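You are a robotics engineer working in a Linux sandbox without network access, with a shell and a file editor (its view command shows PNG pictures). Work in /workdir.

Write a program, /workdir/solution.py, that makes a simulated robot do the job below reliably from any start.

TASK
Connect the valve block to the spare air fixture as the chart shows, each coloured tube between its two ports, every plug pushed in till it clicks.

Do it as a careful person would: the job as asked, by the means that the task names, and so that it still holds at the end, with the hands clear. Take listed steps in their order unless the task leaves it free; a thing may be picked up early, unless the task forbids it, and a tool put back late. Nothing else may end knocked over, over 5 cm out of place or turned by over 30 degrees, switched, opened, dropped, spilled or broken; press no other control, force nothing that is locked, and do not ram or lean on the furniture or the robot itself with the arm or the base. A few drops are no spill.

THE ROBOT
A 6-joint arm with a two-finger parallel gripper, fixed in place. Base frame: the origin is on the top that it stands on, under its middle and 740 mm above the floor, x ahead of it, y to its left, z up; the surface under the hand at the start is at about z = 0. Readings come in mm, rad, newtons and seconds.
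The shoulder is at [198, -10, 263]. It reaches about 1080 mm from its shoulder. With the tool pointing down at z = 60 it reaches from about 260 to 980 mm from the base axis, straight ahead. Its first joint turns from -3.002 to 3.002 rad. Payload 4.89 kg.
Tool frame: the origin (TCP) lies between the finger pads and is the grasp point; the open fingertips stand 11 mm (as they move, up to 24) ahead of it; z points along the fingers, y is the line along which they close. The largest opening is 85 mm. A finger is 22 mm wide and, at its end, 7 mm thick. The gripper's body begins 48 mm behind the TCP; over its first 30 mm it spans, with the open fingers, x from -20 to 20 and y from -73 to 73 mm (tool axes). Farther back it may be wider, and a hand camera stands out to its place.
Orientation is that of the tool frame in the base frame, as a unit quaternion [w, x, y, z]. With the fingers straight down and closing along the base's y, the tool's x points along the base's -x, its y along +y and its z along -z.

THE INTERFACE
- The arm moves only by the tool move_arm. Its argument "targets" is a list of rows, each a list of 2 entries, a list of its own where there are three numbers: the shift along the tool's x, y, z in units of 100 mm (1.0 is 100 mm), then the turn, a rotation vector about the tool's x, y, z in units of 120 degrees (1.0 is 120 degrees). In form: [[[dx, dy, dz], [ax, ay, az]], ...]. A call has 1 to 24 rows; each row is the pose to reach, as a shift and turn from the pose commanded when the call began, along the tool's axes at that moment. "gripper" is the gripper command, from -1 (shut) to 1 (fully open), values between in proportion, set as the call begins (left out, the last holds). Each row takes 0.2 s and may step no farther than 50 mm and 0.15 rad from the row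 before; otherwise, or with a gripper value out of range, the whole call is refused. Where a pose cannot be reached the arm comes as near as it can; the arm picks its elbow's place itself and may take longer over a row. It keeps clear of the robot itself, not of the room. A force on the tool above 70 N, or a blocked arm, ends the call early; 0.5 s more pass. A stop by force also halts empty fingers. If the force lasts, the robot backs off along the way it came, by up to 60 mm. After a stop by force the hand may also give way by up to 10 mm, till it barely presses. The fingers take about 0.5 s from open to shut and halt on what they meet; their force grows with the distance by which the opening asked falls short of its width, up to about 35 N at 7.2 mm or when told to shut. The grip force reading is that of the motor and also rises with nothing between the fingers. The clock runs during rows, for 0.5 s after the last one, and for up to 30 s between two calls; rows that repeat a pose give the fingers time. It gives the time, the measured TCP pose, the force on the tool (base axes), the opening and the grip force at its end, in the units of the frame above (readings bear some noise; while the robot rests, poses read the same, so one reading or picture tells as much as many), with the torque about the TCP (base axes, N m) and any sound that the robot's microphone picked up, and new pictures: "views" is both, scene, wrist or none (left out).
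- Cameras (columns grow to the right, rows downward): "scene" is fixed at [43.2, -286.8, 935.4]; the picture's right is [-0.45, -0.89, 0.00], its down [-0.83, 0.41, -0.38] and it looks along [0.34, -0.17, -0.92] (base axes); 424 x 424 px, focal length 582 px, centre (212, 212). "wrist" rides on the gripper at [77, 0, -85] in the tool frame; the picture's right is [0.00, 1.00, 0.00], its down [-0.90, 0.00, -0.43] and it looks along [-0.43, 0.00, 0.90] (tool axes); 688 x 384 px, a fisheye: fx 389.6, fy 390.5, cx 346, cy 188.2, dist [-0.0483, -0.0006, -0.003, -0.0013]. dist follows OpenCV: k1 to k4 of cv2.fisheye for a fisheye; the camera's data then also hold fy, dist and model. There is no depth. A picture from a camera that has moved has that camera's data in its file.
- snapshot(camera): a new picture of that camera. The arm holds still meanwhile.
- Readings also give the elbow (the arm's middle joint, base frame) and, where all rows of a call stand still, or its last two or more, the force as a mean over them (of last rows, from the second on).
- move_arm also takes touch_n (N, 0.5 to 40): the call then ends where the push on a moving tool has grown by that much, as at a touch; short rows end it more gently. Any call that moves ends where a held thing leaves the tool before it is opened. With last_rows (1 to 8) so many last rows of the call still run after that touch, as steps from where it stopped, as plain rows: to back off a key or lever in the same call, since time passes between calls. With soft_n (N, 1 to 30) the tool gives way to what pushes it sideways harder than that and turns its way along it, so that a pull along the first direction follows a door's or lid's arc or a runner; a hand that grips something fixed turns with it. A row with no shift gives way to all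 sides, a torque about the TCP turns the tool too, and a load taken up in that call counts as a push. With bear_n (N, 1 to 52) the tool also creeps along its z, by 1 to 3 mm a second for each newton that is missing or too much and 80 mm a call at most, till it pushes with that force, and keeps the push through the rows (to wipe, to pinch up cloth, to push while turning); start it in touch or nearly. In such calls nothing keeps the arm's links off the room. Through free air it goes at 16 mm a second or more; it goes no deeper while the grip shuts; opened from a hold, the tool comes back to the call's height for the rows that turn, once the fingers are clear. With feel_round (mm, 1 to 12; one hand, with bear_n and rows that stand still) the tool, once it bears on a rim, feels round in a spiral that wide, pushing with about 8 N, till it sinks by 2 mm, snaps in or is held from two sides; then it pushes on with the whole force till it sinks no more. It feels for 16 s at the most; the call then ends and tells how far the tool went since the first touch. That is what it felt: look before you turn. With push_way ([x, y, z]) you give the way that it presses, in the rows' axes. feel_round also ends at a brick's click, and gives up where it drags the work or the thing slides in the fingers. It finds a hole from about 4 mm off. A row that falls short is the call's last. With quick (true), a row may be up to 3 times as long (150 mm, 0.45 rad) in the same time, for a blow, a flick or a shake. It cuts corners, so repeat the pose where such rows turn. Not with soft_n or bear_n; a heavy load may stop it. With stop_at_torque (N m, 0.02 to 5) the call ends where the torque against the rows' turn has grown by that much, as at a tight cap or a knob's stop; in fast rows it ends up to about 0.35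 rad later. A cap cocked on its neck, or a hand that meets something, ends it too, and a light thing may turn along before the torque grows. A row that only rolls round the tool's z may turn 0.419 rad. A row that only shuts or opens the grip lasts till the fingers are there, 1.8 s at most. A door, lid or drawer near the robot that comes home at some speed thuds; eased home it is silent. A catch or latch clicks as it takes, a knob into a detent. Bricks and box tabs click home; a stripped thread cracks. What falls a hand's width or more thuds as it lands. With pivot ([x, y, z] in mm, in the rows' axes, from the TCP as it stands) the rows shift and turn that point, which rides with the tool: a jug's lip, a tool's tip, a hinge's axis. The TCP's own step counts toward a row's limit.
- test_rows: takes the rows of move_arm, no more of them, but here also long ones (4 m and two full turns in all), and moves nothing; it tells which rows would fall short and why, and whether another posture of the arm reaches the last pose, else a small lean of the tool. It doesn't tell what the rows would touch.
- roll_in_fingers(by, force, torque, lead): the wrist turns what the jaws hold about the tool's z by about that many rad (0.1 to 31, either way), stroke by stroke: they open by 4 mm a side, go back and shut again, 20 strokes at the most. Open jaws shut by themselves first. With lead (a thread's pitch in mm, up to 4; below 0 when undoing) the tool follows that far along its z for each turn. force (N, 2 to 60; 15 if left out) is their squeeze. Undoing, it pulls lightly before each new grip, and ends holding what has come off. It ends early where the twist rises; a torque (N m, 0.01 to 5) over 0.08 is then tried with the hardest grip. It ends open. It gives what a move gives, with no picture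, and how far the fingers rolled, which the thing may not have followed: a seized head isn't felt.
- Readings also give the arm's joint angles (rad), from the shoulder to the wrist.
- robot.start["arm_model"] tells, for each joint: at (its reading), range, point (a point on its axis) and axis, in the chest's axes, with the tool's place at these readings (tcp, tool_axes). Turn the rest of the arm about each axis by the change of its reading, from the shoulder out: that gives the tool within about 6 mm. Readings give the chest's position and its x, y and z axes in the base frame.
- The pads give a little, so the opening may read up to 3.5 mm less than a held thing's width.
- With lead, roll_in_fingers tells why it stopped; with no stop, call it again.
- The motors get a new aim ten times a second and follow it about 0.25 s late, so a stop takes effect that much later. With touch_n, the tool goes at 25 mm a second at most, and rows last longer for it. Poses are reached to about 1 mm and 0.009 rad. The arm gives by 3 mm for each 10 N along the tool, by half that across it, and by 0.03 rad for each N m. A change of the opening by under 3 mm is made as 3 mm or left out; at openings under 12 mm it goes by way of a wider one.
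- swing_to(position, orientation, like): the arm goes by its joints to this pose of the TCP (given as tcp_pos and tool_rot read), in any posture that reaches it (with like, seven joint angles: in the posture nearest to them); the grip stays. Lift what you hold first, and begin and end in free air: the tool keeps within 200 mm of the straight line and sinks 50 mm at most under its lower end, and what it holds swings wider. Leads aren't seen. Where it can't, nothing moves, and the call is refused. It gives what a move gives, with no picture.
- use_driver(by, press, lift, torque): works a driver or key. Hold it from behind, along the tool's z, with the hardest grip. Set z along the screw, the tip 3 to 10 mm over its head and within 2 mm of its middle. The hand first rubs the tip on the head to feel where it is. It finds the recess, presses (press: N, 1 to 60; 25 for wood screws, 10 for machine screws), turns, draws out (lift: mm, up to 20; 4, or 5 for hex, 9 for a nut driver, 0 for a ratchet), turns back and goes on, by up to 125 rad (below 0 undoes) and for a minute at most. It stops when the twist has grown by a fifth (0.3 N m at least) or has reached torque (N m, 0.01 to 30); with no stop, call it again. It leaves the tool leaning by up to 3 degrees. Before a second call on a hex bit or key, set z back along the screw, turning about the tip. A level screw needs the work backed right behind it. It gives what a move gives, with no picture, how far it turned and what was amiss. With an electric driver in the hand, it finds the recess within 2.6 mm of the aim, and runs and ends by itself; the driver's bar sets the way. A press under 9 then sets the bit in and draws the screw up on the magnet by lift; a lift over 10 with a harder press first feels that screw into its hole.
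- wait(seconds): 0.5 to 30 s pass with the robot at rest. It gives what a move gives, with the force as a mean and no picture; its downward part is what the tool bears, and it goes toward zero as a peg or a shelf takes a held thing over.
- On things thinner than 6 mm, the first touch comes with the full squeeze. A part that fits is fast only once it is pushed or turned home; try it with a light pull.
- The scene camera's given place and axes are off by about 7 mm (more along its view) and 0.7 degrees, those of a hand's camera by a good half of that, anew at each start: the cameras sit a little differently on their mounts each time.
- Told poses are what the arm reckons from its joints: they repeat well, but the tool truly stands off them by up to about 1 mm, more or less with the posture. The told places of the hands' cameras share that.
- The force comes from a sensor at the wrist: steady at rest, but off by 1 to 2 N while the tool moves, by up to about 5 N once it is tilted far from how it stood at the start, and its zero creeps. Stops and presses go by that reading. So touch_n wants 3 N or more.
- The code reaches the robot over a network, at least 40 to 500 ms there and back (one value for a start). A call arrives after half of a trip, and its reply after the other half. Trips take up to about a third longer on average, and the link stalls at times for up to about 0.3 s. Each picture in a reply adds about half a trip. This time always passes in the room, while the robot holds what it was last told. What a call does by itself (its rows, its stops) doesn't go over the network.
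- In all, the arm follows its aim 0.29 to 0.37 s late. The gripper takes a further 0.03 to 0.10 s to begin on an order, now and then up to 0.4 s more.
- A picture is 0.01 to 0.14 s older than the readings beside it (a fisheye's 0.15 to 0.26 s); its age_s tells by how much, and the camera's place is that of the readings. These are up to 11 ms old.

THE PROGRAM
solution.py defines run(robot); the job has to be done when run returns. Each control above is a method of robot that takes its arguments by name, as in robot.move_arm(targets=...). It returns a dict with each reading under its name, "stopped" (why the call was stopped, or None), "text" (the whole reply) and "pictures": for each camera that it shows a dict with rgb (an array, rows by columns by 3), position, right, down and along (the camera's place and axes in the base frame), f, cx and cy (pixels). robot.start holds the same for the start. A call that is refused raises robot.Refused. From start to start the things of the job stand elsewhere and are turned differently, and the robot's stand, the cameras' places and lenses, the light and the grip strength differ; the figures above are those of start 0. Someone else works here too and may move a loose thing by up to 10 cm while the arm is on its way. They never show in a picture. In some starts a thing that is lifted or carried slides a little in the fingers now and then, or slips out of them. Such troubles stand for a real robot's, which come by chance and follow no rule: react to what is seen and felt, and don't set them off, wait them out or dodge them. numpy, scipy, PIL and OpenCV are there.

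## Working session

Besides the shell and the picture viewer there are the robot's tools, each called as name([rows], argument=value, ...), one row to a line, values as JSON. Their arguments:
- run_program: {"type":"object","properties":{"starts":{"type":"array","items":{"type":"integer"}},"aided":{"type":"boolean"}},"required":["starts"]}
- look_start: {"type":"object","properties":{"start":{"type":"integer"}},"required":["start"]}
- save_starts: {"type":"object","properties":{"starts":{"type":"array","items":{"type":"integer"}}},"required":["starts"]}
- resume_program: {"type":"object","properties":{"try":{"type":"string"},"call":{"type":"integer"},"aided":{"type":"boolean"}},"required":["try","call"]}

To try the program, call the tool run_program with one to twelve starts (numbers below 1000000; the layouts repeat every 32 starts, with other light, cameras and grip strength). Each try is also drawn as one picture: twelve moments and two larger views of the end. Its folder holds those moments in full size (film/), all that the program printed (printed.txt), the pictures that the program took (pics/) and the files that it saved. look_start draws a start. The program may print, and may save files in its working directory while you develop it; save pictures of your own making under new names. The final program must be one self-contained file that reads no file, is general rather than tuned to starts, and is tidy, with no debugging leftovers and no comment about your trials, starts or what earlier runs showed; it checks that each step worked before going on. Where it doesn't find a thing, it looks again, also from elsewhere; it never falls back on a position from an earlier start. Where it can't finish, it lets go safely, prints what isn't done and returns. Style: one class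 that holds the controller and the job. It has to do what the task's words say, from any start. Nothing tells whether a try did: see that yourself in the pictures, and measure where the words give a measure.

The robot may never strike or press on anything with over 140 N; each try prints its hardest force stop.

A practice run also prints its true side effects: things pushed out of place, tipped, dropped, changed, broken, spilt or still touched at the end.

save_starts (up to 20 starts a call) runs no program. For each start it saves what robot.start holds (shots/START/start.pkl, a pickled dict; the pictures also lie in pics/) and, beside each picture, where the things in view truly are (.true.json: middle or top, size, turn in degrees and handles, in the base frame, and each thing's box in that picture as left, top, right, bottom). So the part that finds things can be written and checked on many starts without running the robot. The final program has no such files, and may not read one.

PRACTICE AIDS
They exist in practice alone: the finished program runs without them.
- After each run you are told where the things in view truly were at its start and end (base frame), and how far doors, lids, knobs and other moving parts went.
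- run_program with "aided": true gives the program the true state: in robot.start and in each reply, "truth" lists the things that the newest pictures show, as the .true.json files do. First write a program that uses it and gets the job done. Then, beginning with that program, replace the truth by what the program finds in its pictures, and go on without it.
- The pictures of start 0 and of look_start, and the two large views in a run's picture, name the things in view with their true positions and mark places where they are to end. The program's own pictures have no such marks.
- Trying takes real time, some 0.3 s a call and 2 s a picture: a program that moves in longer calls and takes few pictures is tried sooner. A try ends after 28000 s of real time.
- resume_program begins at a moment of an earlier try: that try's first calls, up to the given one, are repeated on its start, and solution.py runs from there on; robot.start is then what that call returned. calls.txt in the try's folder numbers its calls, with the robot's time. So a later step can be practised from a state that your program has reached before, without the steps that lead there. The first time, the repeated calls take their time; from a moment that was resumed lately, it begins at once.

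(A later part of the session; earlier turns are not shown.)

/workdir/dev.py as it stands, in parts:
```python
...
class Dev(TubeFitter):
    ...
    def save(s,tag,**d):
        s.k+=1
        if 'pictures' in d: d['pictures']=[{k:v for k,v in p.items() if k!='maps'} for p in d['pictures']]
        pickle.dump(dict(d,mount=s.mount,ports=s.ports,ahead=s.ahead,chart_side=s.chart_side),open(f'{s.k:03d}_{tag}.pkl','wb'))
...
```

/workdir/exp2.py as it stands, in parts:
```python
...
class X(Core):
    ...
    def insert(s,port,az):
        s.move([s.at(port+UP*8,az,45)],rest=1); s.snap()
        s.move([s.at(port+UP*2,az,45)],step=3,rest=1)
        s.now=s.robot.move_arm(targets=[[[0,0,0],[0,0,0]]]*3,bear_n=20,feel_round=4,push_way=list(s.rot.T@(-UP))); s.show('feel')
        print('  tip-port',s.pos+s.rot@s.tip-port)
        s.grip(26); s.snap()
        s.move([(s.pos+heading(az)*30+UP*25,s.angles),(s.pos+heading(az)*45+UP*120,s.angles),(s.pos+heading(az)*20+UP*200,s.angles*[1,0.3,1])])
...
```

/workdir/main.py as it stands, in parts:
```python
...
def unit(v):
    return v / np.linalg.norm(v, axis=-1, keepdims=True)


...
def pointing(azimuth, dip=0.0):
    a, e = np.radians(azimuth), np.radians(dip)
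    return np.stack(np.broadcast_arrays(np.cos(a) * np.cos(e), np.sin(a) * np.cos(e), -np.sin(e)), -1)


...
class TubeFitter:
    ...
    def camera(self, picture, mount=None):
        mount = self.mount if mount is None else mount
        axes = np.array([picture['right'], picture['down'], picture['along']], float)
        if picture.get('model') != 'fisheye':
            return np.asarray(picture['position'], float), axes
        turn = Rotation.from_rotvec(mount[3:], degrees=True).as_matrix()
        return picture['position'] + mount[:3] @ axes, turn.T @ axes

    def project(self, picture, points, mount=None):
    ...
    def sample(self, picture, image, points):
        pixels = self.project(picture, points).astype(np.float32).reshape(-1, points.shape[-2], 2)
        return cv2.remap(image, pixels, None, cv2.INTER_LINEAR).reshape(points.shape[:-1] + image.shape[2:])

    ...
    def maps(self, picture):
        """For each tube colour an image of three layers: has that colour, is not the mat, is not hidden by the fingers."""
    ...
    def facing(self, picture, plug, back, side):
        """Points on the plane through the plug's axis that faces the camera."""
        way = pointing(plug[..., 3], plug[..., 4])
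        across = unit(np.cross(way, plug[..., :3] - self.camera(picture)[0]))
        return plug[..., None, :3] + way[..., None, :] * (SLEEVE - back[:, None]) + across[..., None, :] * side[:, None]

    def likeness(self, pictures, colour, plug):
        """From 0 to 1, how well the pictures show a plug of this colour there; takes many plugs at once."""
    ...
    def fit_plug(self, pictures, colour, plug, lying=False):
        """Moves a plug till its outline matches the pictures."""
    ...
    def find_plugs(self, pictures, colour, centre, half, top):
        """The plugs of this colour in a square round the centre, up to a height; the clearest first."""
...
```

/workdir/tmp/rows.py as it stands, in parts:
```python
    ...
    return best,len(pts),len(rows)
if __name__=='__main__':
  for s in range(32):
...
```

run_program(starts=[1], aided=true)

```text
start 1: the program ran to its end; ended at 1020 s after 966 calls; force stops 0; side effects: none; picture: runs/012_start1/film.png
truly, at the start (base frame, mm): red air tube middle [219.0, -335.0, 7.0]; red plug middle [342.0, -261.0, 6.0], turned -54.0 degrees; red plug middle [93.0, -406.0, 6.0], turned -61.0 degrees; blue air tube middle [213.0, -681.0, 4.0]; blue plug middle [350.0, -725.0, 6.0], turned -109.0 degrees; blue plug middle [77.0, -633.0, 6.0], turned -109.0 degrees; yellow air tube middle [207.0, -432.0, 4.0]; yellow plug middle [344.0, -388.0, 6.0], turned -71.0 degrees; yellow plug middle [76.0, -490.0, 6.0], turned -64.0 degrees; black air tube middle [318.0, -754.0, 4.0]; black plug middle [459.0, -723.0, 6.0], turned -78.0 degrees; black plug middle [177.0, -782.0, 6.0], turned -78.0 degrees; white air tube middle [285.0, -329.0, 4.0]; white plug middle [421.0, -376.0, 6.0],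 turned -107.0 degrees; white plug middle [145.0, -294.0, 6.0], turned -100.0 degrees; tube chart middle [624.0, -545.0, 133.0], turned -90.0 degrees
truly, at the end (base frame, mm): red air tube middle [340.0, -499.0, 134.0]; red plug middle [280.0, -509.0, 59.0], turned 105.0 degrees; red plug middle [385.0, -473.0, 63.0], turned 61.0 degrees; blue air tube middle [275.0, -879.0, 5.0]; blue plug middle [133.0, -859.0, 7.0], turned 74.0 degrees; blue plug middle [419.0, -888.0, 6.0], turned 88.0 degrees; yellow air tube middle [336.0, -510.0, 135.0]; yellow plug middle [280.0, -473.0, 59.0], turned 105.0 degrees; yellow plug middle [385.0, -545.0, 63.0], turned 33.0 degrees; black air tube middle [337.0, -600.0, 136.0]; black plug middle [280.0, -617.0, 59.0], turned 90.0 degrees; black plug middle [385.0, -581.0, 63.0], turned 101.0 degrees; white air tube middle [337.0, -573.0, 134.0]; white plug middle [385.0, -617.0, 63.0], turned -121.0 degrees; white plug middle [280.0, -545.0, 59.0], turned -75.0 degrees; tube chart middle [624.0, -545.0, 133.0], turned -90.0 degrees
 F [2.7, -1.8, 0.4] gap 13.3 ['the tool went since the first touch: [5.5, 2.7, -13.7]', 'stopped in row 3: it sank and bears again, or is held from two sides; the commanded pose is now the measured o']
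  push False n 846 az 15 tip-port [ 4.9  3.2 10.3] ang [15.5 36.9  0.6]
  LAY TIED
== second black n 851 t 839.2
  find 53 black 150.0 n 861  0.75 [ 428. -751.   13.  289.   32.] err [ 0.7 -0.3 -3. ] az -8 dip 2 
  take False n 867 slant 35.0 spin -15 open 24.0 clut 0.0 gap 24.1 
== second black n 867 t 858.1
  find 54 black 150.0 n 877  0.77 [ 427. -751.   13.  289.   33.] err [ 0.6 -0.4 -3.2] az -8 dip 3 
  take False n 883 slant 35.0 spin -15 open 24.0 clut 0.0 gap 24.5 
== second black n 883 t 877.1
  find 55 black 150.0 n 893  0.75 [ 427. -751.   13.  289.   33.] err [ 0.6 -0.2 -3.1] az -8 dip 3 
  take False n 900 slant 35.0 spin -15 open 24.0 clut 0.0 gap 24.5 
== second black n 900 t 896.0
  find 56 black 150.0 n 910  0.72 [ 427. -751.   13.  289.   33.] err [ 0.7 -0.1 -3.2] az -8 dip 3 
  take True n 917 slant 35.0 spin -15 open 24.0 clut 0.0 gap 14.0 [ 9.3 -0.  39.9]
    inhand taken n 918 true-est tool [ 1.2  0.  -3. ] tilt 61 est 57
    inhand over n 923 true-est tool [ 0.6 -0.1 -3.4] tilt 4 est 0
   ! call 926 t 939.0 pos [ 406.  -575.1   78.8] F [2.5, -2.0, 0.3] gap 14.0 ['the tool went since the first touch: [5.6, 1.6, -14.2]', 'stopped in row 3: it sank and bears again, or is held from two sides; the commanded pose is now the measured o']
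   ! call 930 t 951.1 pos [ 406.  -575.2   78.7] F [3.1, -1.5, 0.7] gap 14.0 ['the tool went since the first touch: [5.4, 0.9, -14.1]', 'stopped in row 3: it sank and bears again, or is held from two sides; the commanded pose is now the measured o']
  push False n 931 az 15 tip-port [ 4.4  1.4 10. ] ang [14.7 36.5  0.1]
  LAY TIED
== second black n 936 t 968.2
  find 59 black 150.0 n 946  0.74 [ 430. -750.   13.  290.   32.] err [ 1.5  0.3 -2.8] az -6 dip 2 
  take True n 953 slant 35.0 spin -15 open 24.0 clut 0.0 gap 14.0 [10.  -0.  40.4]
    inhand taken n 954 true-est tool [ 0.2  0.3 -2.8] tilt 61 est 58
    inhand over n 959 true-est tool [ 0.2 -0.  -2.4] tilt 4 est 0
   ! call 962 t 1011.1 pos [ 398.2 -577.3   79. ] F [2.9, -3.1, 1.4] gap 14.0 ['the tool went since the first touch: [-2.3, -0.2, -14.6]', 'heard: snap', 'stopped in row 3: it sank and bears again, or is held from two sides; the commanded pose is now the measured o']
  push True n 962 az 15 tip-port [ -4.3  -1.3 -16.2] ang [15.1 38.8  0.2]
```

```bash
cd /workdir; cut -c1-260 runs/012_start1/printed.txt | head -120
```

```text
survey True [ 1.1 -2.5 -0.6 -0.2  0.7  0.2] [[280.66250451713245, -544.905197183085, 53.1317049711894], [385.4352693369294, -544.5314015464286, 57.370773092836814]] 0.2
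chart {'red': (1, 0), 'blue': (3, 1), 'yellow': (0, 2), 'black': (4, 3), 'white': (2, 4)} -2.0
== first white n 23 t 36.4
  find 2 white 330.0 n 33  0.99 [ 413. -372.    8.  342.    0.] err [-0.6  1.1  2.3] az -1 dip 0 | 0.84 [ 155. -297.    8.  173.   15.] err [ 1.9 -2.   0.3] az 3 dip 15 
  find 3 white 40.0 n 46  0.98 [ 154. -296.    6.  170.    0.] err [ 0.7 -0.8  0.2] az 0 dip 0 | 0.98 [ 154. -296.    6.  170.    0.] err [ 0.7 -0.8  0.2] az 0 dip 0 
  take True n 51 slant 45.0 spin 0 open 24.0 clut 0.0 gap 14.0 [12.1 -0.  40.3]
    inhand taken n 52 true-est tool [ 0.3 -0.8  0.6] tilt 90 est 90
    inhand over n 58 true-est tool [ 0.9 -0.1  0.5] tilt 1 est 0
   ! call 61 t 92.4 pos [ 259.9 -550.7   76.4] F [0.0, 1.8, 1.5] gap 14.0 ['the tool went since the first touch: [-1.3, -0.4, -10.9]', 'heard: snap', 'stopped in row 3: it sank and bears again, or is held from two sides; the commanded pose is now the measured 
  push True n 61 az 195 tip-port [  0.6  -0.1 -12.6] ang [194.6  48.3  -0.2]
== second white n 64 t 97.2
  find 6 white 150.0 n 75  0.96 [ 413. -392.   19.   75.   35.] err [ 1.  -0.3  1.2] az 8 dip 2 
  take True n 80 slant 35.0 spin 0 open 24.0 clut 0.0 gap 13.6 [11.6 -0.  38.1]
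    inhand taken n 81 true-est tool [-0.5 -0.7  2.1] tilt 58 est 56
    inhand over n 86 true-est tool [0.1 0.6 1.2] tilt 3 est 0
   ! call 89 t 141.2 pos [ 398.6 -620.4   81.4] F [1.5, -2.7, -0.4] gap 13.6 ['the tool went since the first touch: [1.4, -0.6, -9.7]', 'heard: snap', 'stopped in row 3: it sank and bears again, or is held from two sides; the commanded pose is now the measured
  push True n 89 az -15 tip-port [ -0.6  -0.2 -13.5] ang [-14.8  37.6   0.4]
== first red n 92 t 146.1
  find 9 red 330.0 n 102  0.97 [ 365. -299.    6.   29.   -0.] err [0.9 0.  0.2] az -0 dip 0 | 0.86 [ 113. -404.    7.  193.  -10.] err [ 0.3 -0.3  2.4] az -1 dip 10 
  find 10 red 40.0 n 114  0.97 [ 365. -299.    6.   28.   -0.] err [ 1.5 -0.1  0.2] az -1 dip 0 
  take True n 119 slant 45.0 spin 0 open 24.0 clut 0.0 gap 14.0 [12.4  0.  40.3]
    inhand taken n 120 true-est tool [-1.  -0.6 -0.8] tilt 90 est 90
    inhand over n 127 true-est tool [ 0.4  0.3 -1. ] tilt 1 est 0
   ! call 130 t 205.5 pos [ 260.6 -514.7   74.9] F [0.3, 2.6, 1.0] gap 14.0 ['the tool went since the first touch: [-1.3, 0.1, -13.7]', 'heard: snap', 'stopped in row 3: it sank and bears again, or is held from two sides; the commanded pose is now the measured
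  push True n 130 az 195 tip-port [  1.5   0.4 -13.8] ang [195.1  49.   -0.5]
== second red n 133 t 210.3
  find 13 red 150.0 n 144  0.99 [ 445. -397.   14.   69.   28.] err [ 1.2  1.  -0.8] az 23 dip 3 
  take True n 149 slant 35.0 spin 0 open 24.0 clut 0.0 gap 13.6 [10.4  0.  38.5]
    inhand taken n 150 true-est tool [-0.8 -0.5 -1.4] tilt 65 est 63
    inhand over n 154 true-est tool [ 0.3  0.  -1.5] tilt 3 est 0
   ! call 157 t 250.7 pos [ 397.7 -468.9   79.5] F [2.4, -2.8, -0.2] gap 13.3 ['the tool went since the first touch: [-0.1, -0.1, -13.1]', 'heard: snap', 'stopped in row 3: it sank and bears again, or is held from two sides; the commanded pose is now the measu
  push True n 157 az 15 tip-port [ -2.   -0.5 -14.5] ang [15.1 37.4 -0.5]
== first yellow n 160 t 255.2
  find 16 yellow 330.0 n 170  0.98 [ 336. -391.    6.   18.    0.] err [-0.6 -0.5  0.2] az -1 dip 0 | 0.53 [ 327. -394.    6.   18.    0.] err [-9.4 -3.5  0.2] az -1 dip 0 | 0.49 [  90. -468.   45.  166.  -60.] err [10.3 22.9 46.2] az -40 dip 60 
  find 17 yellow 40.0 n 181  1.00 [ 337. -391.    6.   18.   -0.] err [ 0.2 -0.2  0.2] az -1 dip 0 
  take True n 186 slant 45.0 spin 0 open 24.0 clut 0.0 gap 14.0 [12.3 -0.  40. ]
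    inhand taken n 187 true-est tool [-0.2 -0.4 -0. ] tilt 90 est 90
    inhand over n 194 true-est tool [ 1.8 -0.1 -0.2] tilt 1 est 0
   ! call 197 t 312.7 pos [ 261.5 -478.8   78.7] F [-0.5, 2.0, -4.7] gap 14.0 ['the tool went since the first touch: [-0.6, -0.5, -7.9]', 'stopped in row 3: it sank and bears again, or is held from two sides; the commanded pose is now the measured o']
   ! call 201 t 322.3 pos [ 261.  -479.    75.7] F [0.1, 2.9, 0.4] gap 14.0 ['the tool went since the first touch: [-0.9, -0.5, -13.5]', 'heard: snap', 'stopped in row 3: it sank and bears again, or is held from two sides; the commanded pose is now the measure
  push True n 201 az 195 tip-port [  1.9   0.2 -12.7] ang [195.6  49.   -0.3]
== second yellow n 204 t 327.1
  find 20 yellow 150.0 n 215  1.00 [ 446. -362.   14.   68.   28.] err [0.6 0.2 0.4] az 22 dip 4 
  take True n 220 slant 35.0 spin 0 open 24.0 clut 0.0 gap 13.6 [11.6 -0.  39. ]
    inhand taken n 221 true-est tool [-0.2  0.2  0.4] tilt 66 est 62
    inhand over n 226 true-est tool [ 0.   0.6 -0.1] tilt 4 est 0
   ! call 229 t 369.3 pos [ 398.1 -548.1   81.2] F [1.6, -3.3, -0.3] gap 13.3 ['the tool went since the first touch: [0.7, -0.4, -13.6]', 'heard: snap', 'stopped in row 3: it sank and bears again, or is held from two sides; the commanded pose is now the measur
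  push True n 229 az -15 tip-port [ -1.8   0.3 -14.1] ang [-15.1  38.1  -0.1]
== first blue n 232 t 373.9
  find 23 blue 330.0 n 245  1.00 [ 343. -722.    7.  342.    6.] err [0.2 0.1 0.3] az 1 dip 6 | 0.99 [  85. -637.    5.  161.   12.] err [ 0.9 -1.1 -2.6] az 0 dip 12 
  find 24 blue 40.0 n 256  0.99 [ 343. -723.    6.  342.   -0.] err [ 0.5 -0.   0.2] az 1 dip 0 
  take True n 261 slant 45.0 spin 0 open 24.0 clut 0.0 gap 14.0 [12.1  0.  40.2]
    inhand taken n 262 true-est tool [-0.4  0.2 -0.2] tilt 90 est 90
  LAY LOOSE (-260.0,)
   ! call 271 t 421.6 pos [ 356.2 -757.8  378.6] F [-0.4, -0.6, -0.4] gap 14.0 ['out of reach, approached as far as the arm can: row 19 (row 19: joint 3 at its end (1 is at the shoulder); sho']
   ! call 272 t 423.1 pos [ 356.1 -758.1  379. ] F [-0.7, -0.6, -0.4] gap 21.7 ['heard: thud, thud']
   ! call 273 t 424.1 pos [ 355.6 -757.4  383.1] F [-0.4, -0.7, -0.2] gap 21.7 ['out of reach, approached as far as the arm can: row 1 (row 1: joint 3 at its end (1 is at the shoulder); short']
== first blue n 273 t 424.1
  find 26 blue 330.0 n 303 
  find 27 blue 330.0 n 316  0.97 [ 390. -832.    6.   22.    0.] err [ 0.7 -0.4  0.2] az 0 dip 0 | 0.81 [ 130. -908.    7.  193.  -17.] err [ 1.9 -1.1  0.7] az -3 dip 7 
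  find 28 blue 40.0 n 332  0.95 [ 390. -832.    6.   22.    0.] err [ 0.9 -0.   0.2] az 0 dip 0 
  take True n 337 slant 45.0 spin 0 open 24.0 clut 0.0 gap 14.0 [12.2 -0.  40.4]
    inhand taken n 338 true-est tool [-0.7 -0.5 -0.5] tilt 90 est 90
   ! call 342 t 465.9 pos [ 341.5 -850.3  198.5] F [-1.0, 1.1, -0.3] gap 14.0 ['out of reach, approached as far as the arm can: row 9 (row 9: joint 3 at its end (1 is at the shoulder); short']
   ! call 343 t 467.2 pos [ 341.5 -848.4  216.5] F [-0.9, 0.8, -0.5] gap 14.0 ['out of reach, approached as far as the arm can: row 2 (row 2: joint 3 at its end (1 is at the shoulder); short']
   ! call 344 t 468.4 pos [ 341.4 -848.3  216.2] F [-0.6, 0.5, -0.3] gap 21.7 ['heard: thud']
   ! call 345 t 469.7 pos [ 336.  -848.2  226.2] F [-0.7, 1.1, -0.3] gap 21.7 ['out of reach, approached as far as the arm can: row 2 (row 2: joint 3 at its end (1 is at the shoulder); short']
== first blue n 345 t 469.7
  find 30 blue 330.0 n 375 
  find 31 blue 330.0 n 403  0.97 [ 423. -822.    6.   26.   -0.] err [ 0.9 -0.   0.2] az 0 dip 0 | 0.88 [ 169. -916.    8.  195.  -11.] err [ 1.6 -0.6  0.5] az -1 dip 2 | 0.87 [ 168. -916.    6.  199.   -0.] err [ 0.7 -2.  -2.8] az 3 dip -9 
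  find 32 blue 40.0 n 431  0.76 [ 169. -915.    6.  196.   -8.] err [ 1.7  0.  -1.8] az -0 dip -1 
  take True n 436 slant 45.0 spin 0 open 24.0 clut 0.0 gap 14.0 [13.  -0.  39.7]
    inhand taken n 437 true-est tool [2.4 0.4 0.2] tilt 98 est 98
   ! call 441 t 523.9 pos [ 223.4 -899.2  215.3] F [0.9, -1.5, -0.9] gap 14.0 ['out of reach, approached as far as the arm can: row 9 (row 9: joint 3 at its end (1 is at the shoulder); short']
   ! call 442 t 525.0 pos [ 223.1 -897.6  224.7] F [1.3, -1.8, -1.0] gap 14.0 ['out of reach, approached as far as the arm can: row 1 (row 1: joint 3 at its end (1 is at the shoulder); short']
   ! call 443 t 526.4 pos [ 223.  -897.5  224.9] F [0.8, -1.8, -0.5] gap 21.7 ['heard: thud']
   ! call 444 t 527.7 pos [ 227.4 -894.8  235.4] F [0.8, -1.4, -0.5] gap 21.7 ['out of reach, approached as far as the arm can: row 2 (row 2: joint 3 at its end (1 is at the shoulder); short']
== first blue n 444 t 527.7
  find 34 blue 330.0 n 474 
  find 35 blue 330.0 n 508  0.95 [ 376. -851.    6.   22.   -0.] err [1.  0.6 0.2] az -1 dip 0 | 0.86 [ 123. -948.    6.  210.   -0.] err [1.8 0.2 0.2] az 0 dip 0 | 0.62 [ 125. -944.    6.  201.   -0.] err [3.9 5.  0.2] az -9 dip 0 
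  find 36 blue 40.0 n 535  0.92 [ 122. -947.    6.  209.   -0.] err [0.8 0.8 0.2] az -1 dip 0 
  take True n 540 slant 45.0 spin 0 open 24.0 clut 0.0 gap 14.0 [12.2  0.  40.1]
    inhand taken n 541 true-est tool [ 0.7 -0.1  0.9] tilt 90 est 90
   ! call 545 t 580.9 pos [ 189.7 -908.   286. ] F [0.6, -1.3, -0.9] gap 14.0 ['out of reach, approached as far as the arm can: row 13 (row 13: joint 3 at its end (1 is at the shoulder); sho']
   ! call 546 t 582.0 pos [ 189.1 -906.3  292. ] F [0.6, -0.5, 0.2] gap 14.0 ['out of reach, approached as far as the arm can: row 1 (row 1: joint 3 at its end (1 is at the shoulder); short']
   ! call 547 t 583.4 pos [ 189.2 -906.4  291. ] F [0.8, -1.0, -0.4] gap 21.7 ['heard: thud']
   ! call 548 t 584.7 pos [ 193.1 -902.9  302.4] F [0.8, -1.0, -0.4] gap 21.7 ['out of reach, approached as far as the arm can: row 2 (row 2: joint 3 at its end (1 is at the shoulder); short']
== first blue n 548 t 584.7
  find 38 blue 330.0 n 578 
  find 39 blue 330.0 n 612  0.96 [ 400. -862.    6.   12.   -0.] err [1.  0.1 0.2] az 0 dip 0 | 0.85 [ 134. -906.    6.  198.   -0.] err [2.  0.4 0.2] az 0 dip 0 
  find 40 blue 40.0 n 629  0.92 [ 133. -906.    6.  197.   -0.] err [1.5 0.4 0.2] az -1 dip 0 
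  take True n 634 slant 45.0 spin 0 open 24.0 clut 0.0 gap 14.0 [12.5  0.  39.6]
    inhand taken n 635 true-est tool [1.  0.  1.2] tilt 90 est 90
   ! call 639 t 632.5 pos [ 210.5 -880.4  297.5] F [0.5, -1.4, -1.0] gap 14.0 ['out of reach, approached as far as the arm can: row 13 (row 13: joint 3 at its end (1 is at the shoulder); sho']
   ! call 640 t 633.6 pos [ 210.3 -878.8  304.3] F [0.7, -1.2, -1.1] gap 14.0 ['out of reach, approached as far as the arm can: row 1 (row 1: joint 3 at its end (1 is at the shoulder); short']
   ! call 641 t 635.0 pos [ 210.3 -878.8  304.7] F [0.7, -1.2, -0.8] gap 21.7 ['heard: thud']
   ! call 642 t 636.2 pos [ 212.8 -875.5  315.2] F [0.3, -1.3, -0.3] gap 21.7 ['out of reach, approached as far as the arm can: row 2 (row 2: joint 3 at its end (1 is at the shoulder); short']
== first blue n 642 t 636.2
  find 42 blue 330.0 n 672 
  find 43 blue 330.0 n 706  0.99 [ 404. -870.    6.    3.   -0.] err [1.3 0.6 0.2] az -1 dip 0 | 0.90 [ 134. -883.    6.  192.   -0.] err [1.5 0.1 0.2] az 1 dip 0 
  find 44 blue 40.0 n 722  0.94 [ 134. -883.    6.  191.   -0.] err [0.8 0.2 0.2] az 0 dip 0 | 0.94 [ 134. -883.    6.  191.   -0.] err [1.1 0.3 0.2] az 0 dip 0 
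  take True n 727 slant 45.0 spin 0 open 24.0 clut 0.0 gap 14.0 [12.8  0.  40.2]
    inhand taken n 728 true-est tool [0.4 0.1 0.8] tilt 90 est 90
   ! call 732 t 684.3 pos [ 216.3 -865.2  308.1] F [0.3, -1.5, -0.6] gap 14.0 ['out of reach, approached as far as the arm can: row 14 (row 14: joint 3 at its end (1 is at the shoulder); sho']
   ! call 733 t 685.4 pos [ 216.6 -864.   316.7] F [0.7, -1.1, -0.3] gap 14.0 ['out of reach, approached as far as the arm can: row 1 (row 1: joint 3 at its end (1 is at the shoulder); short']
   ! call 734 t 686.8 pos [ 216.5 -864.   316.6] F [0.3, -1.3, -0.2] gap 21.7 ['heard: thud']
   ! call 735 t 688.1 pos [ 218.7 -860.5  327.2] F [0.4, -1.2, 0.0] gap 21.7 ['out of reach, approached as far as the arm can: row 2 (row 2: joint 3 at its end (1 is at the shoulder); short']
Not done: the blue tube (2 to D) is not plugged in.
== first black n 735 t 688.1
  find 46 black 330.0 n 769  0.93 [ 452. -724.    6.   11.   -0.] err [0.9 0.9 0.2] az -1 dip 0 | 0.80 [ 187. -779.    6.  193.   -0.] err [2.2 1.  0.2] az 1 dip 0 
  find 47 black 40.0 n 783  0.64 [ 452. -724.    6.   12.   -0.] err [1.  0.2 0.2] az -0 dip 0 
  take True n 788 slant 45.0 spin 0 open 24.0 clut 0.0 gap 14.0 [12.6  0.  40.8]
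    inhand taken n 789 true-est tool [-0.9  0.1 -0.7] tilt 90 est 90
    inhand over n 796 true-est tool [ 0.7  0.5 -1.5] tilt 1 est 0
   ! call 799 t 755.1 pos [ 260.5 -617.6   75.5] F [-0.4, 2.8, 0.6] gap 14.0 ['the tool went since the first touch: [-1.2, -0.5, -11.7]', 'heard: snap', 'stopped in row 3: it sank and bears again, or is held from two sides; the commanded pose is now the measur
  push True n 799 az 180 tip-port [  1.5  -0.4 -14.6] ang [180.6  48.2  -0.4]
== second black n 802 t 759.9
  find 50 black 150.0 n 828  0.73 [ 454. -728.   14.  302.   36.] err [ 2.1  0.3 -2.7] az -6 dip 8 
  take True n 833 slant 35.0 spin 0 open 24.0 clut 0.0 gap 13.6 [10.7 -0.  38.8]
    inhand taken n 834 true-est tool [-0.5  0.2 -2. ] tilt 63 est 54
```

View /workdir/runs/012_start1/film.png

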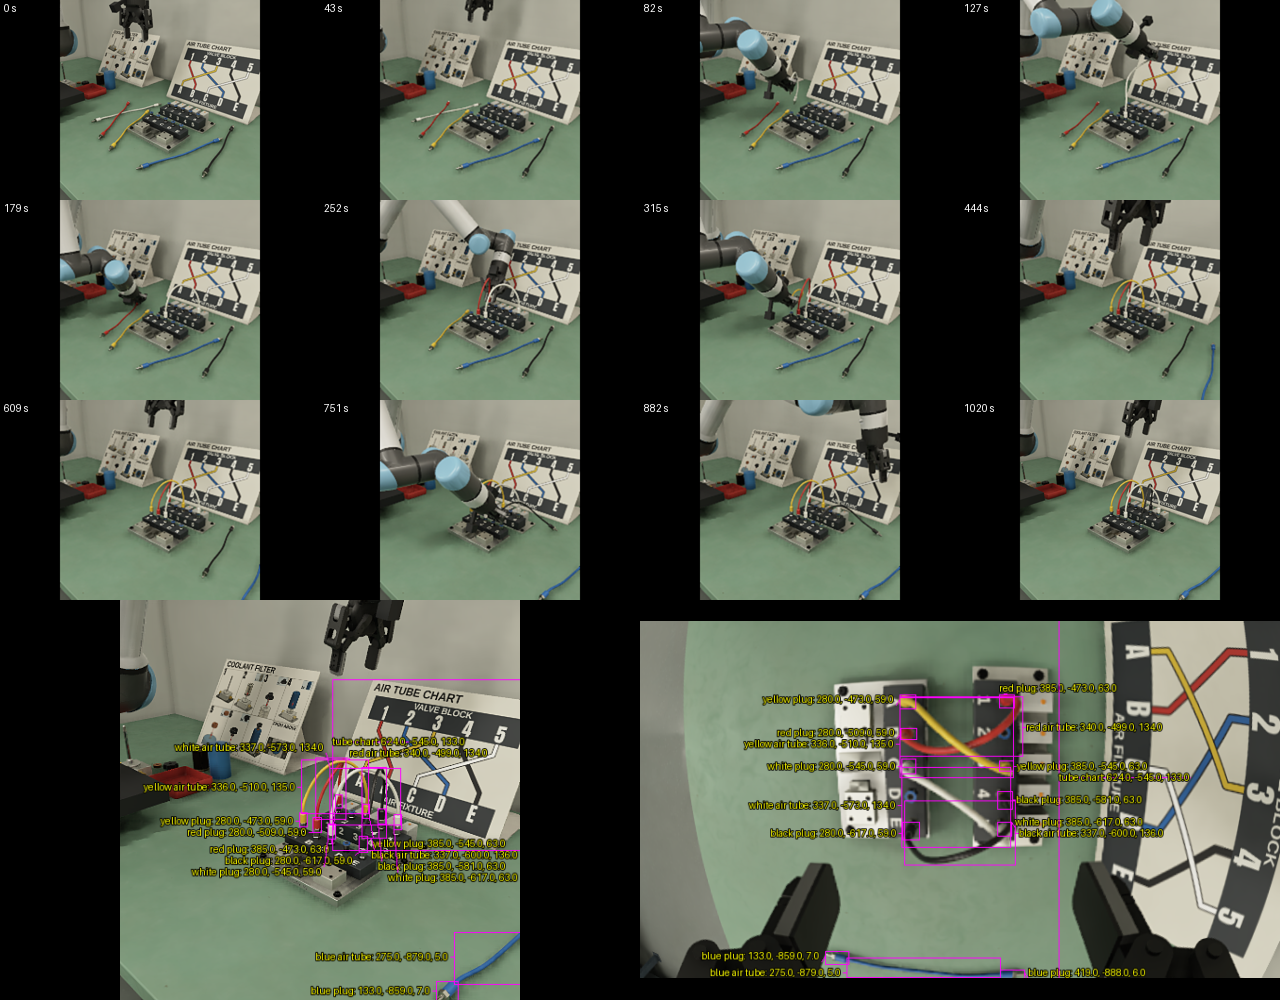

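```bash
cd /workdir; cat > tmp/off.py <<'E'
import sys,pickle,glob,importlib; sys.path.insert(0,'/workdir')
import numpy as np, cv2
from PIL import Image
import main
from main import *
np.set_printoptions(precision=1,suppress=True,linewidth=200)
class R: start={}
def load(f):
    d=pickle.load(open(f,'rb')); c=TubeFitter(R); c.mount=d['mount']; c.ports=d['ports']; c.ahead=d['ahead']; c.chart_side=d['chart_side']; return c,d
def get(run,k): return load(glob.glob(f'/workdir/runs/{run}*/{k:03d}_*.pkl')[0])
def crop(c,p,img,pt,h=45,z=4):
    u,v=c.project(p,np.array([pt]))[0]
    M=np.float32([[z,0,z*(h-u)],[0,z,z*(h-v)]])
    return cv2.warpAffine(img,M,(2*h*z,2*h*z),flags=cv2.INTER_CUBIC)
E
cat > tmp/t2.py <<'E'
from off import *
rows=[]
for k in (50,53,6,20):
    c,d=get('012',k); col=d['colour']
    pl=c.find_plugs(d['pictures'],col,d['centre'],d['half'],d['top'])[0]
    a=[crop(c,p,p['rgb'],pl[:3],h=38,z=3) for p in d['pictures']]
    b=[crop(c,p,(c.maps(p)[col]*[255,160,0]).astype(np.uint8),pl[:3],h=38,z=3) for p in d['pictures']]
    rows.append(np.hstack(a+b))
Image.fromarray(np.vstack(rows)).save('/workdir/tmp/a.png')
E
cd tmp; python3 t2.py
```

```text
(no output)
```

View /workdir/tmp/a.png

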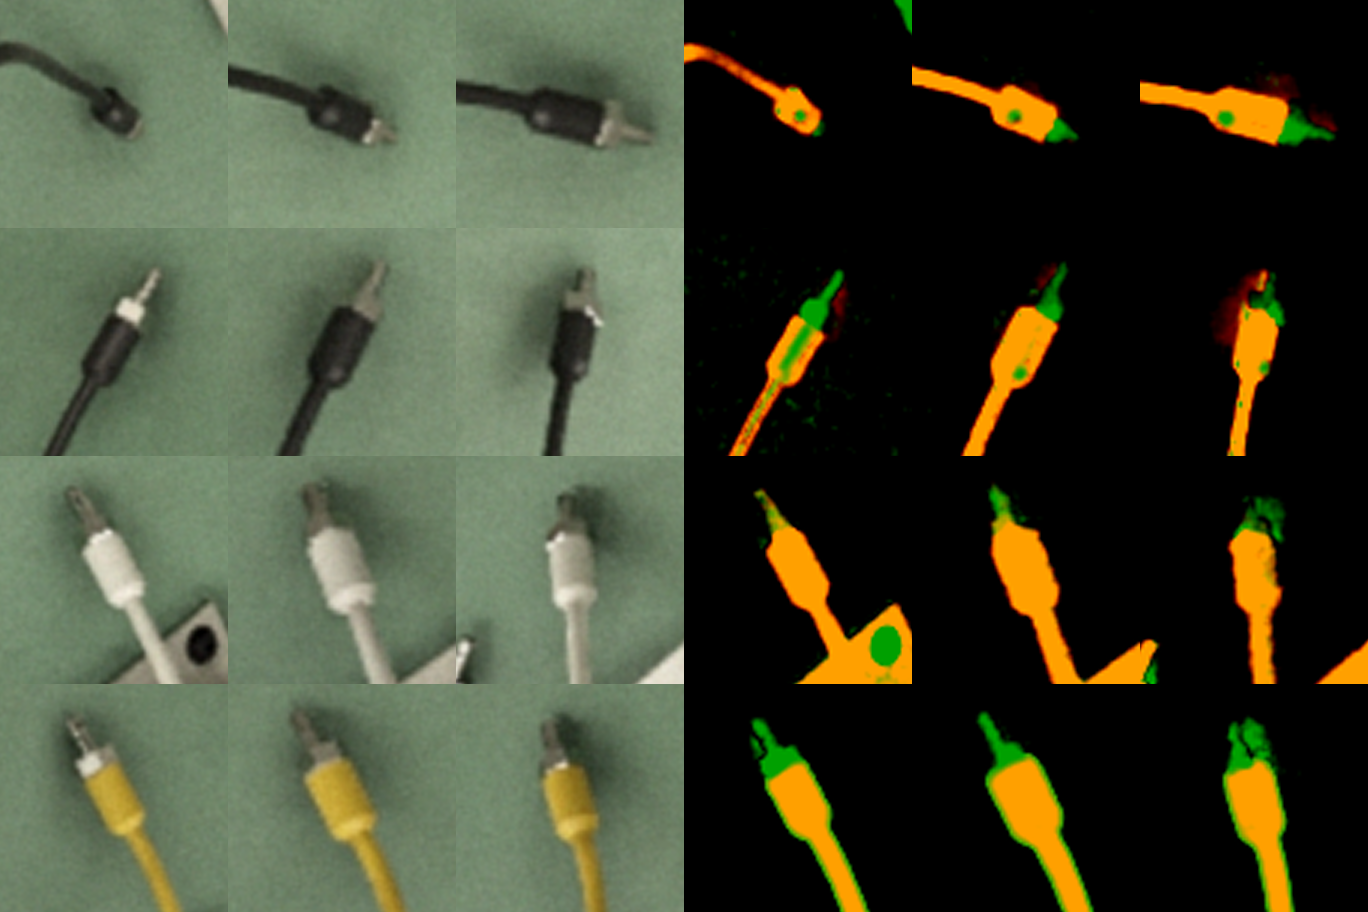

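```bash
cd /workdir/tmp; cat > t3.py <<'E'
from off import *
import sys
def truth(d,col,near):
    T=[t for p in d['pictures'][::-1] for t in (p.get('truth') or []) if t['name']==col+' plug']
    return min(T,key=lambda t:np.linalg.norm(t['centre']-near))
for run in sys.argv[1:]:
  for f in sorted(glob.glob(f'/workdir/runs/{run}*/*_find.pkl')):
    c,d=load(f); col=d['colour']
    if d['half']>200 or len(d['pictures'])<2: continue
    r=c.find_plugs(d['pictures'],col,d['centre'],d['half'],min(d['top'],40))
    if not r: print(f[-12:],col,'none'); continue
    pl=r[0]
    fit=c.fit_plug
    c.fit_plug=lambda pics,colour,plug,lying=False: plug if lying else fit(pics,colour,plug)
    pl=c.fit_plug(d['pictures'],col,pl)
    way=pointing(*pl[3:]); cen=pl[:3]+8*way; t=truth(d,col,cen); e=cen-t['centre']
    cams=[np.degrees(np.arctan2((p['position']-cen)@pointing(pl[3]+90),p['position'][2]-cen[2])).round() for p in d['pictures']]
    print(f[-12:-9],'%6s'%col,pl.round(0),'ez %.1f along %.1f side %.1f'%(e[2],e@way,e@pointing(pl[3]+90)),'edip %.0f'%(abs(pl[4])-abs(90-t['tilt'])),np.array(cams),'%.2f'%c.likeness(d['pictures'],col,pl))
E
python3 t3.py 012
```

```text
003  white [ 154. -296.    6.  170.    0.] ez 0.1 along -0.8 side 0.6 edip 0 [ 28.   0. -27.] 0.98
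006  white [ 413. -392.   19.   75.   35.] ez 1.2 along -0.7 side -1.0 edip 2 [ 28.   1. -26.] 0.96
010    red [ 365. -299.    5.   28.   -0.] ez -0.7 along 1.1 side -0.7 edip 0 [ 28.   0. -28.] 0.97
013    red [ 445. -397.   14.   69.   28.] ez -0.8 along 1.6 side -0.8 edip 3 [ 29.   4. -23.] 0.99
017 yellow [ 337. -391.    6.   18.   -1.] ez -0.1 along 0.1 side -0.3 edip 1 [ 28.   0. -28.] 1.00
020 yellow [ 446. -362.   14.   68.   28.] ez 0.4 along 0.1 side -0.5 edip 4 [ 27.   2. -24.] 1.00
024   blue [ 343. -722.    5.  342.   -0.] ez -0.9 along 0.3 side 0.2 edip 0 [-27.   0.  28.] 0.99
028   blue [ 391. -832.    6.   23.   -0.] ez 0.6 along 0.9 side -0.3 edip 0 [38. 21. -0.] 0.95
032   blue [ 169. -915.    6.  196.   -8.] ez -1.8 along -1.8 side 0.4 edip -1 [-29. -13.   5.] 0.75
036   blue [ 122. -947.    5.  209.   -2.] ez -1.1 along -1.6 side -0.1 edip 2 [  5. -13. -28.] 0.91
040   blue [ 133. -907.    5.  197.   -0.] ez -0.9 along -1.7 side 0.4 edip 0 [-38. -21.  -0.] 0.93
044   blue [ 134. -884.    5.  191.   -1.] ez -0.7 along -1.0 side 0.2 edip 1 [-38. -21.  -0.] 0.94
047  black [ 452. -725.    4.   12.   -2.] ez -1.7 along 0.8 side -0.2 edip 2 [ 38.  15. -15.] 0.66
050  black [ 453. -728.   14.  302.   37.] ez -2.7 along 2.1 side 1.9 edip 9 [-10.  -5.   1.] 0.73
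053  black [ 427. -751.   13.  289.   32.] ez -3.0 along 2.0 side 0.6 edip 2 [-23.   2.  27.] 0.75
054  black [ 427. -751.   13.  289.   33.] ez -3.2 along 2.1 side 0.5 edip 3 [ 27.   2. -23.] 0.77
055  black [ 427. -751.   13.  289.   33.] ez -3.1 along 2.0 side 0.5 edip 3 [ 27.   2. -23.] 0.75
056  black [ 427. -751.   13.  289.   33.] ez -3.2 along 2.0 side 0.6 edip 3 [ 27.   2. -23.] 0.72
059  black [ 430. -750.   13.  290.   32.] ez -2.8 along 1.6 side 1.5 edip 2 [-24.   2.  27.] 0.74
```

```bash
cd /workdir/tmp; cat > t4.py <<'E'
from off import *
import sys
def truth(d,col,near):
    T=[t for p in d['pictures'][::-1] for t in (p.get('truth') or []) if t['name']==col+' plug']
    return min(T,key=lambda t:np.linalg.norm(t['centre']-near))
STR=((3.0,10.0,2.5,.5),(20.0,27.0,6.5,1),(28.0,35.0,6.5,1),(44.0,52.0,3.0,1))
def edges(self,pictures,plug,STR=STR,verbose=False):
    side=np.arange(-11.0,11.1,0.25); shifts=np.arange(-2.5,2.51,0.05)
    for _ in range(2):
        sights=[]
        for picture,(first,last,radius,wt) in product(pictures,STR):
            back,across=np.meshgrid(np.linspace(first,last,8),side)
            strip=self.sample(picture,picture['rgb'].astype(np.float32),self.facing(picture,plug,back.ravel(),across.ravel())).reshape(len(side),8,3).mean(1)
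            edge=np.linalg.norm(np.gradient(ndimage.gaussian_filter1d(strip,2.0,axis=0),0.25,axis=0),axis=1)
            pair=np.max([np.sqrt(np.interp(shifts-r,side,edge)*np.interp(shifts+r,side,edge)) for r in radius+np.array([-0.6,-0.3,0,0.3,0.6])],0)
            place=self.camera(picture)[0]
            point=self.facing(picture,plug,np.array([(first+last)/2]),shifts[pair.argmax(),None])[0]
            sights.append((place,unit(point-place),wt*min(pair.max()/25.0,1.0)))
        places,rays,weights=map(np.array,zip(*sights))
        def misfit(x):
            way=pointing(*x[3:])
            return np.r_[weights*((x[:3]-places)*unit(np.cross(rays,way))).sum(1),(x[:3]-plug[:3])@way,0.01*(x-plug)]
        fit=least_squares(misfit,plug,loss='soft_l1',f_scale=0.25,x_scale=[1,1,1,3,3]); plug=fit.x
    if verbose: print(np.round(fit.fun[:len(rays)]*10).reshape(len(pictures),-1).tolist(),weights.reshape(len(pictures),-1).round(1).tolist())
    return plug
if __name__=='__main__':
 for run in sys.argv[1:]:
  for f in sorted(glob.glob(f'/workdir/runs/{run}*/*_find.pkl')):
    c,d=load(f); col=d['colour']
    if d['half']>200 or len(d['pictures'])<2: continue
    r=c.find_plugs(d['pictures'],col,d['centre'],d['half'],min(d['top'],40))
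    if not r: print(f[-12:],col,'none'); continue
    out=''
    for pl in (r[0],edges(c,d['pictures'],r[0]),edges(c,d['pictures'],r[0],STR[1:])):
        way=pointing(*pl[3:]); cen=pl[:3]+8*way; t=truth(d,col,cen); e=cen-t['centre']
        out+=' | ez %4.1f al %4.1f si %4.1f edip %4.1f tipz %4.1f'%(e[2],e@way,e@pointing(pl[3]+90),abs(pl[4])-abs(90-t['tilt']),(pl[:3]+28*way)[2])
    print(f[-12:-9],'%6s'%col,'%3.0f'%pl[4],out)
E
python3 t4.py 012
```

```text
003  white   2  | ez  0.2 al -0.8 si  0.6 edip  0.0 tipz  6.2 | ez -0.3 al -0.8 si  0.7 edip  0.8 tipz  5.4 | ez -0.6 al -0.8 si  0.6 edip  1.8 tipz  4.8
006  white  34  | ez  1.2 al -0.7 si -1.0 edip  1.6 tipz  2.9 | ez  1.6 al -0.6 si -1.0 edip -1.2 tipz  4.0 | ez  1.1 al -0.7 si -1.1 edip  0.6 tipz  3.0
010    red   2  | ez  0.2 al  1.3 si -0.7 edip  0.0 tipz  6.2 | ez -1.1 al  1.3 si -0.3 edip  5.8 tipz  2.9 | ez  0.5 al  1.2 si -0.2 edip  1.7 tipz  5.9
013    red  27  | ez -0.8 al  1.6 si -0.8 edip  2.7 tipz  0.9 | ez -0.5 al  1.6 si -0.5 edip  1.4 tipz  1.6 | ez -0.6 al  1.6 si -0.6 edip  1.8 tipz  1.4
017 yellow   1  | ez  0.2 al  0.1 si -0.3 edip  0.0 tipz  6.2 | ez  1.1 al  0.1 si -0.1 edip  0.3 tipz  7.0 | ez  0.8 al  0.1 si -0.2 edip  0.7 tipz  6.6
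020 yellow  26  | ez  0.4 al  0.1 si -0.5 edip  3.7 tipz  1.1 | ez  1.6 al  0.2 si -0.1 edip  0.7 tipz  3.3 | ez  1.1 al  0.1 si -0.2 edip  2.4 tipz  2.2
024   blue   3  | ez  0.2 al  0.5 si  0.1 edip  0.0 tipz  6.2 | ez -0.1 al  0.5 si  0.4 edip  3.5 tipz  4.7 | ez -0.1 al  0.5 si  0.9 edip  3.0 tipz  4.9
028   blue   6  | ez  0.2 al  0.8 si -0.4 edip  0.0 tipz  6.2 | ez  0.4 al  0.8 si -0.4 edip  4.3 tipz  4.9 | ez -0.1 al  0.8 si -0.3 edip  5.9 tipz  3.8
032   blue  -8  | ez -1.8 al -1.9 si  0.4 edip -0.8 tipz 10.1 | ez  0.1 al -1.9 si  0.7 edip  1.1 tipz 12.6 | ez -0.5 al -1.9 si  0.4 edip -0.8 tipz 11.3
036   blue  -2  | ez  0.2 al -1.1 si -0.3 edip  0.0 tipz  6.2 | ez  1.0 al -1.1 si  0.2 edip  1.0 tipz  7.4 | ez  0.5 al -1.1 si -0.1 edip  1.6 tipz  7.1
040   blue  -1  | ez  0.2 al -1.5 si  0.1 edip  0.0 tipz  6.2 | ez -0.5 al -1.5 si  0.9 edip  3.4 tipz  4.4 | ez  1.2 al -1.6 si  0.4 edip  0.5 tipz  7.4
044   blue   2  | ez  0.2 al -0.9 si -0.1 edip  0.0 tipz  6.2 | ez  0.7 al -0.9 si  0.1 edip  0.3 tipz  6.8 | ez -0.1 al -0.9 si -0.1 edip  1.9 tipz  5.3
047  black   1  | ez  0.2 al  1.1 si  0.0 edip  0.0 tipz  6.2 | ez  0.1 al  1.1 si -0.7 edip  0.8 tipz  6.4 | ez -0.2 al  1.1 si -0.6 edip  1.0 tipz  5.5
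050  black  12  | ez -2.7 al  2.2 si  1.9 edip  7.7 tipz -2.3 | ez  4.0 al  2.4 si  0.9 edip -13.0 tipz 10.8 | ez  4.6 al  2.5 si  1.0 edip -15.6 tipz 12.3
053  black  31  | ez -3.0 al  2.1 si  0.6 edip  2.4 tipz -1.7 | ez -1.8 al  1.9 si  0.0 edip -0.8 tipz  0.4 | ez -2.1 al  2.0 si  0.2 edip  0.6 tipz -0.2
054  black  31  | ez -3.2 al  2.2 si  0.5 edip  2.7 tipz -2.0 | ez -2.3 al  2.1 si  0.2 edip  0.7 tipz -0.5 | ez -2.1 al  2.1 si  0.1 edip  0.6 tipz -0.3
055  black  30  | ez -3.1 al  2.0 si  0.5 edip  2.6 tipz -1.9 | ez -1.7 al  1.9 si  0.2 edip -0.6 tipz  0.5 | ez -2.0 al  1.9 si  0.2 edip  0.2 tipz -0.0
056  black  30  | ez -3.2 al  2.0 si  0.6 edip  2.8 tipz -2.1 | ez -1.7 al  1.9 si  0.3 edip -0.7 tipz  0.5 | ez -2.0 al  1.9 si  0.3 edip  0.3 tipz -0.1
059  black  31  | ez -2.8 al  1.7 si  1.5 edip  2.4 tipz -1.5 | ez -1.6 al  1.5 si  1.0 edip -0.3 tipz  0.5 | ez -1.9 al  1.6 si  1.1 edip  0.7 tipz -0.1
```

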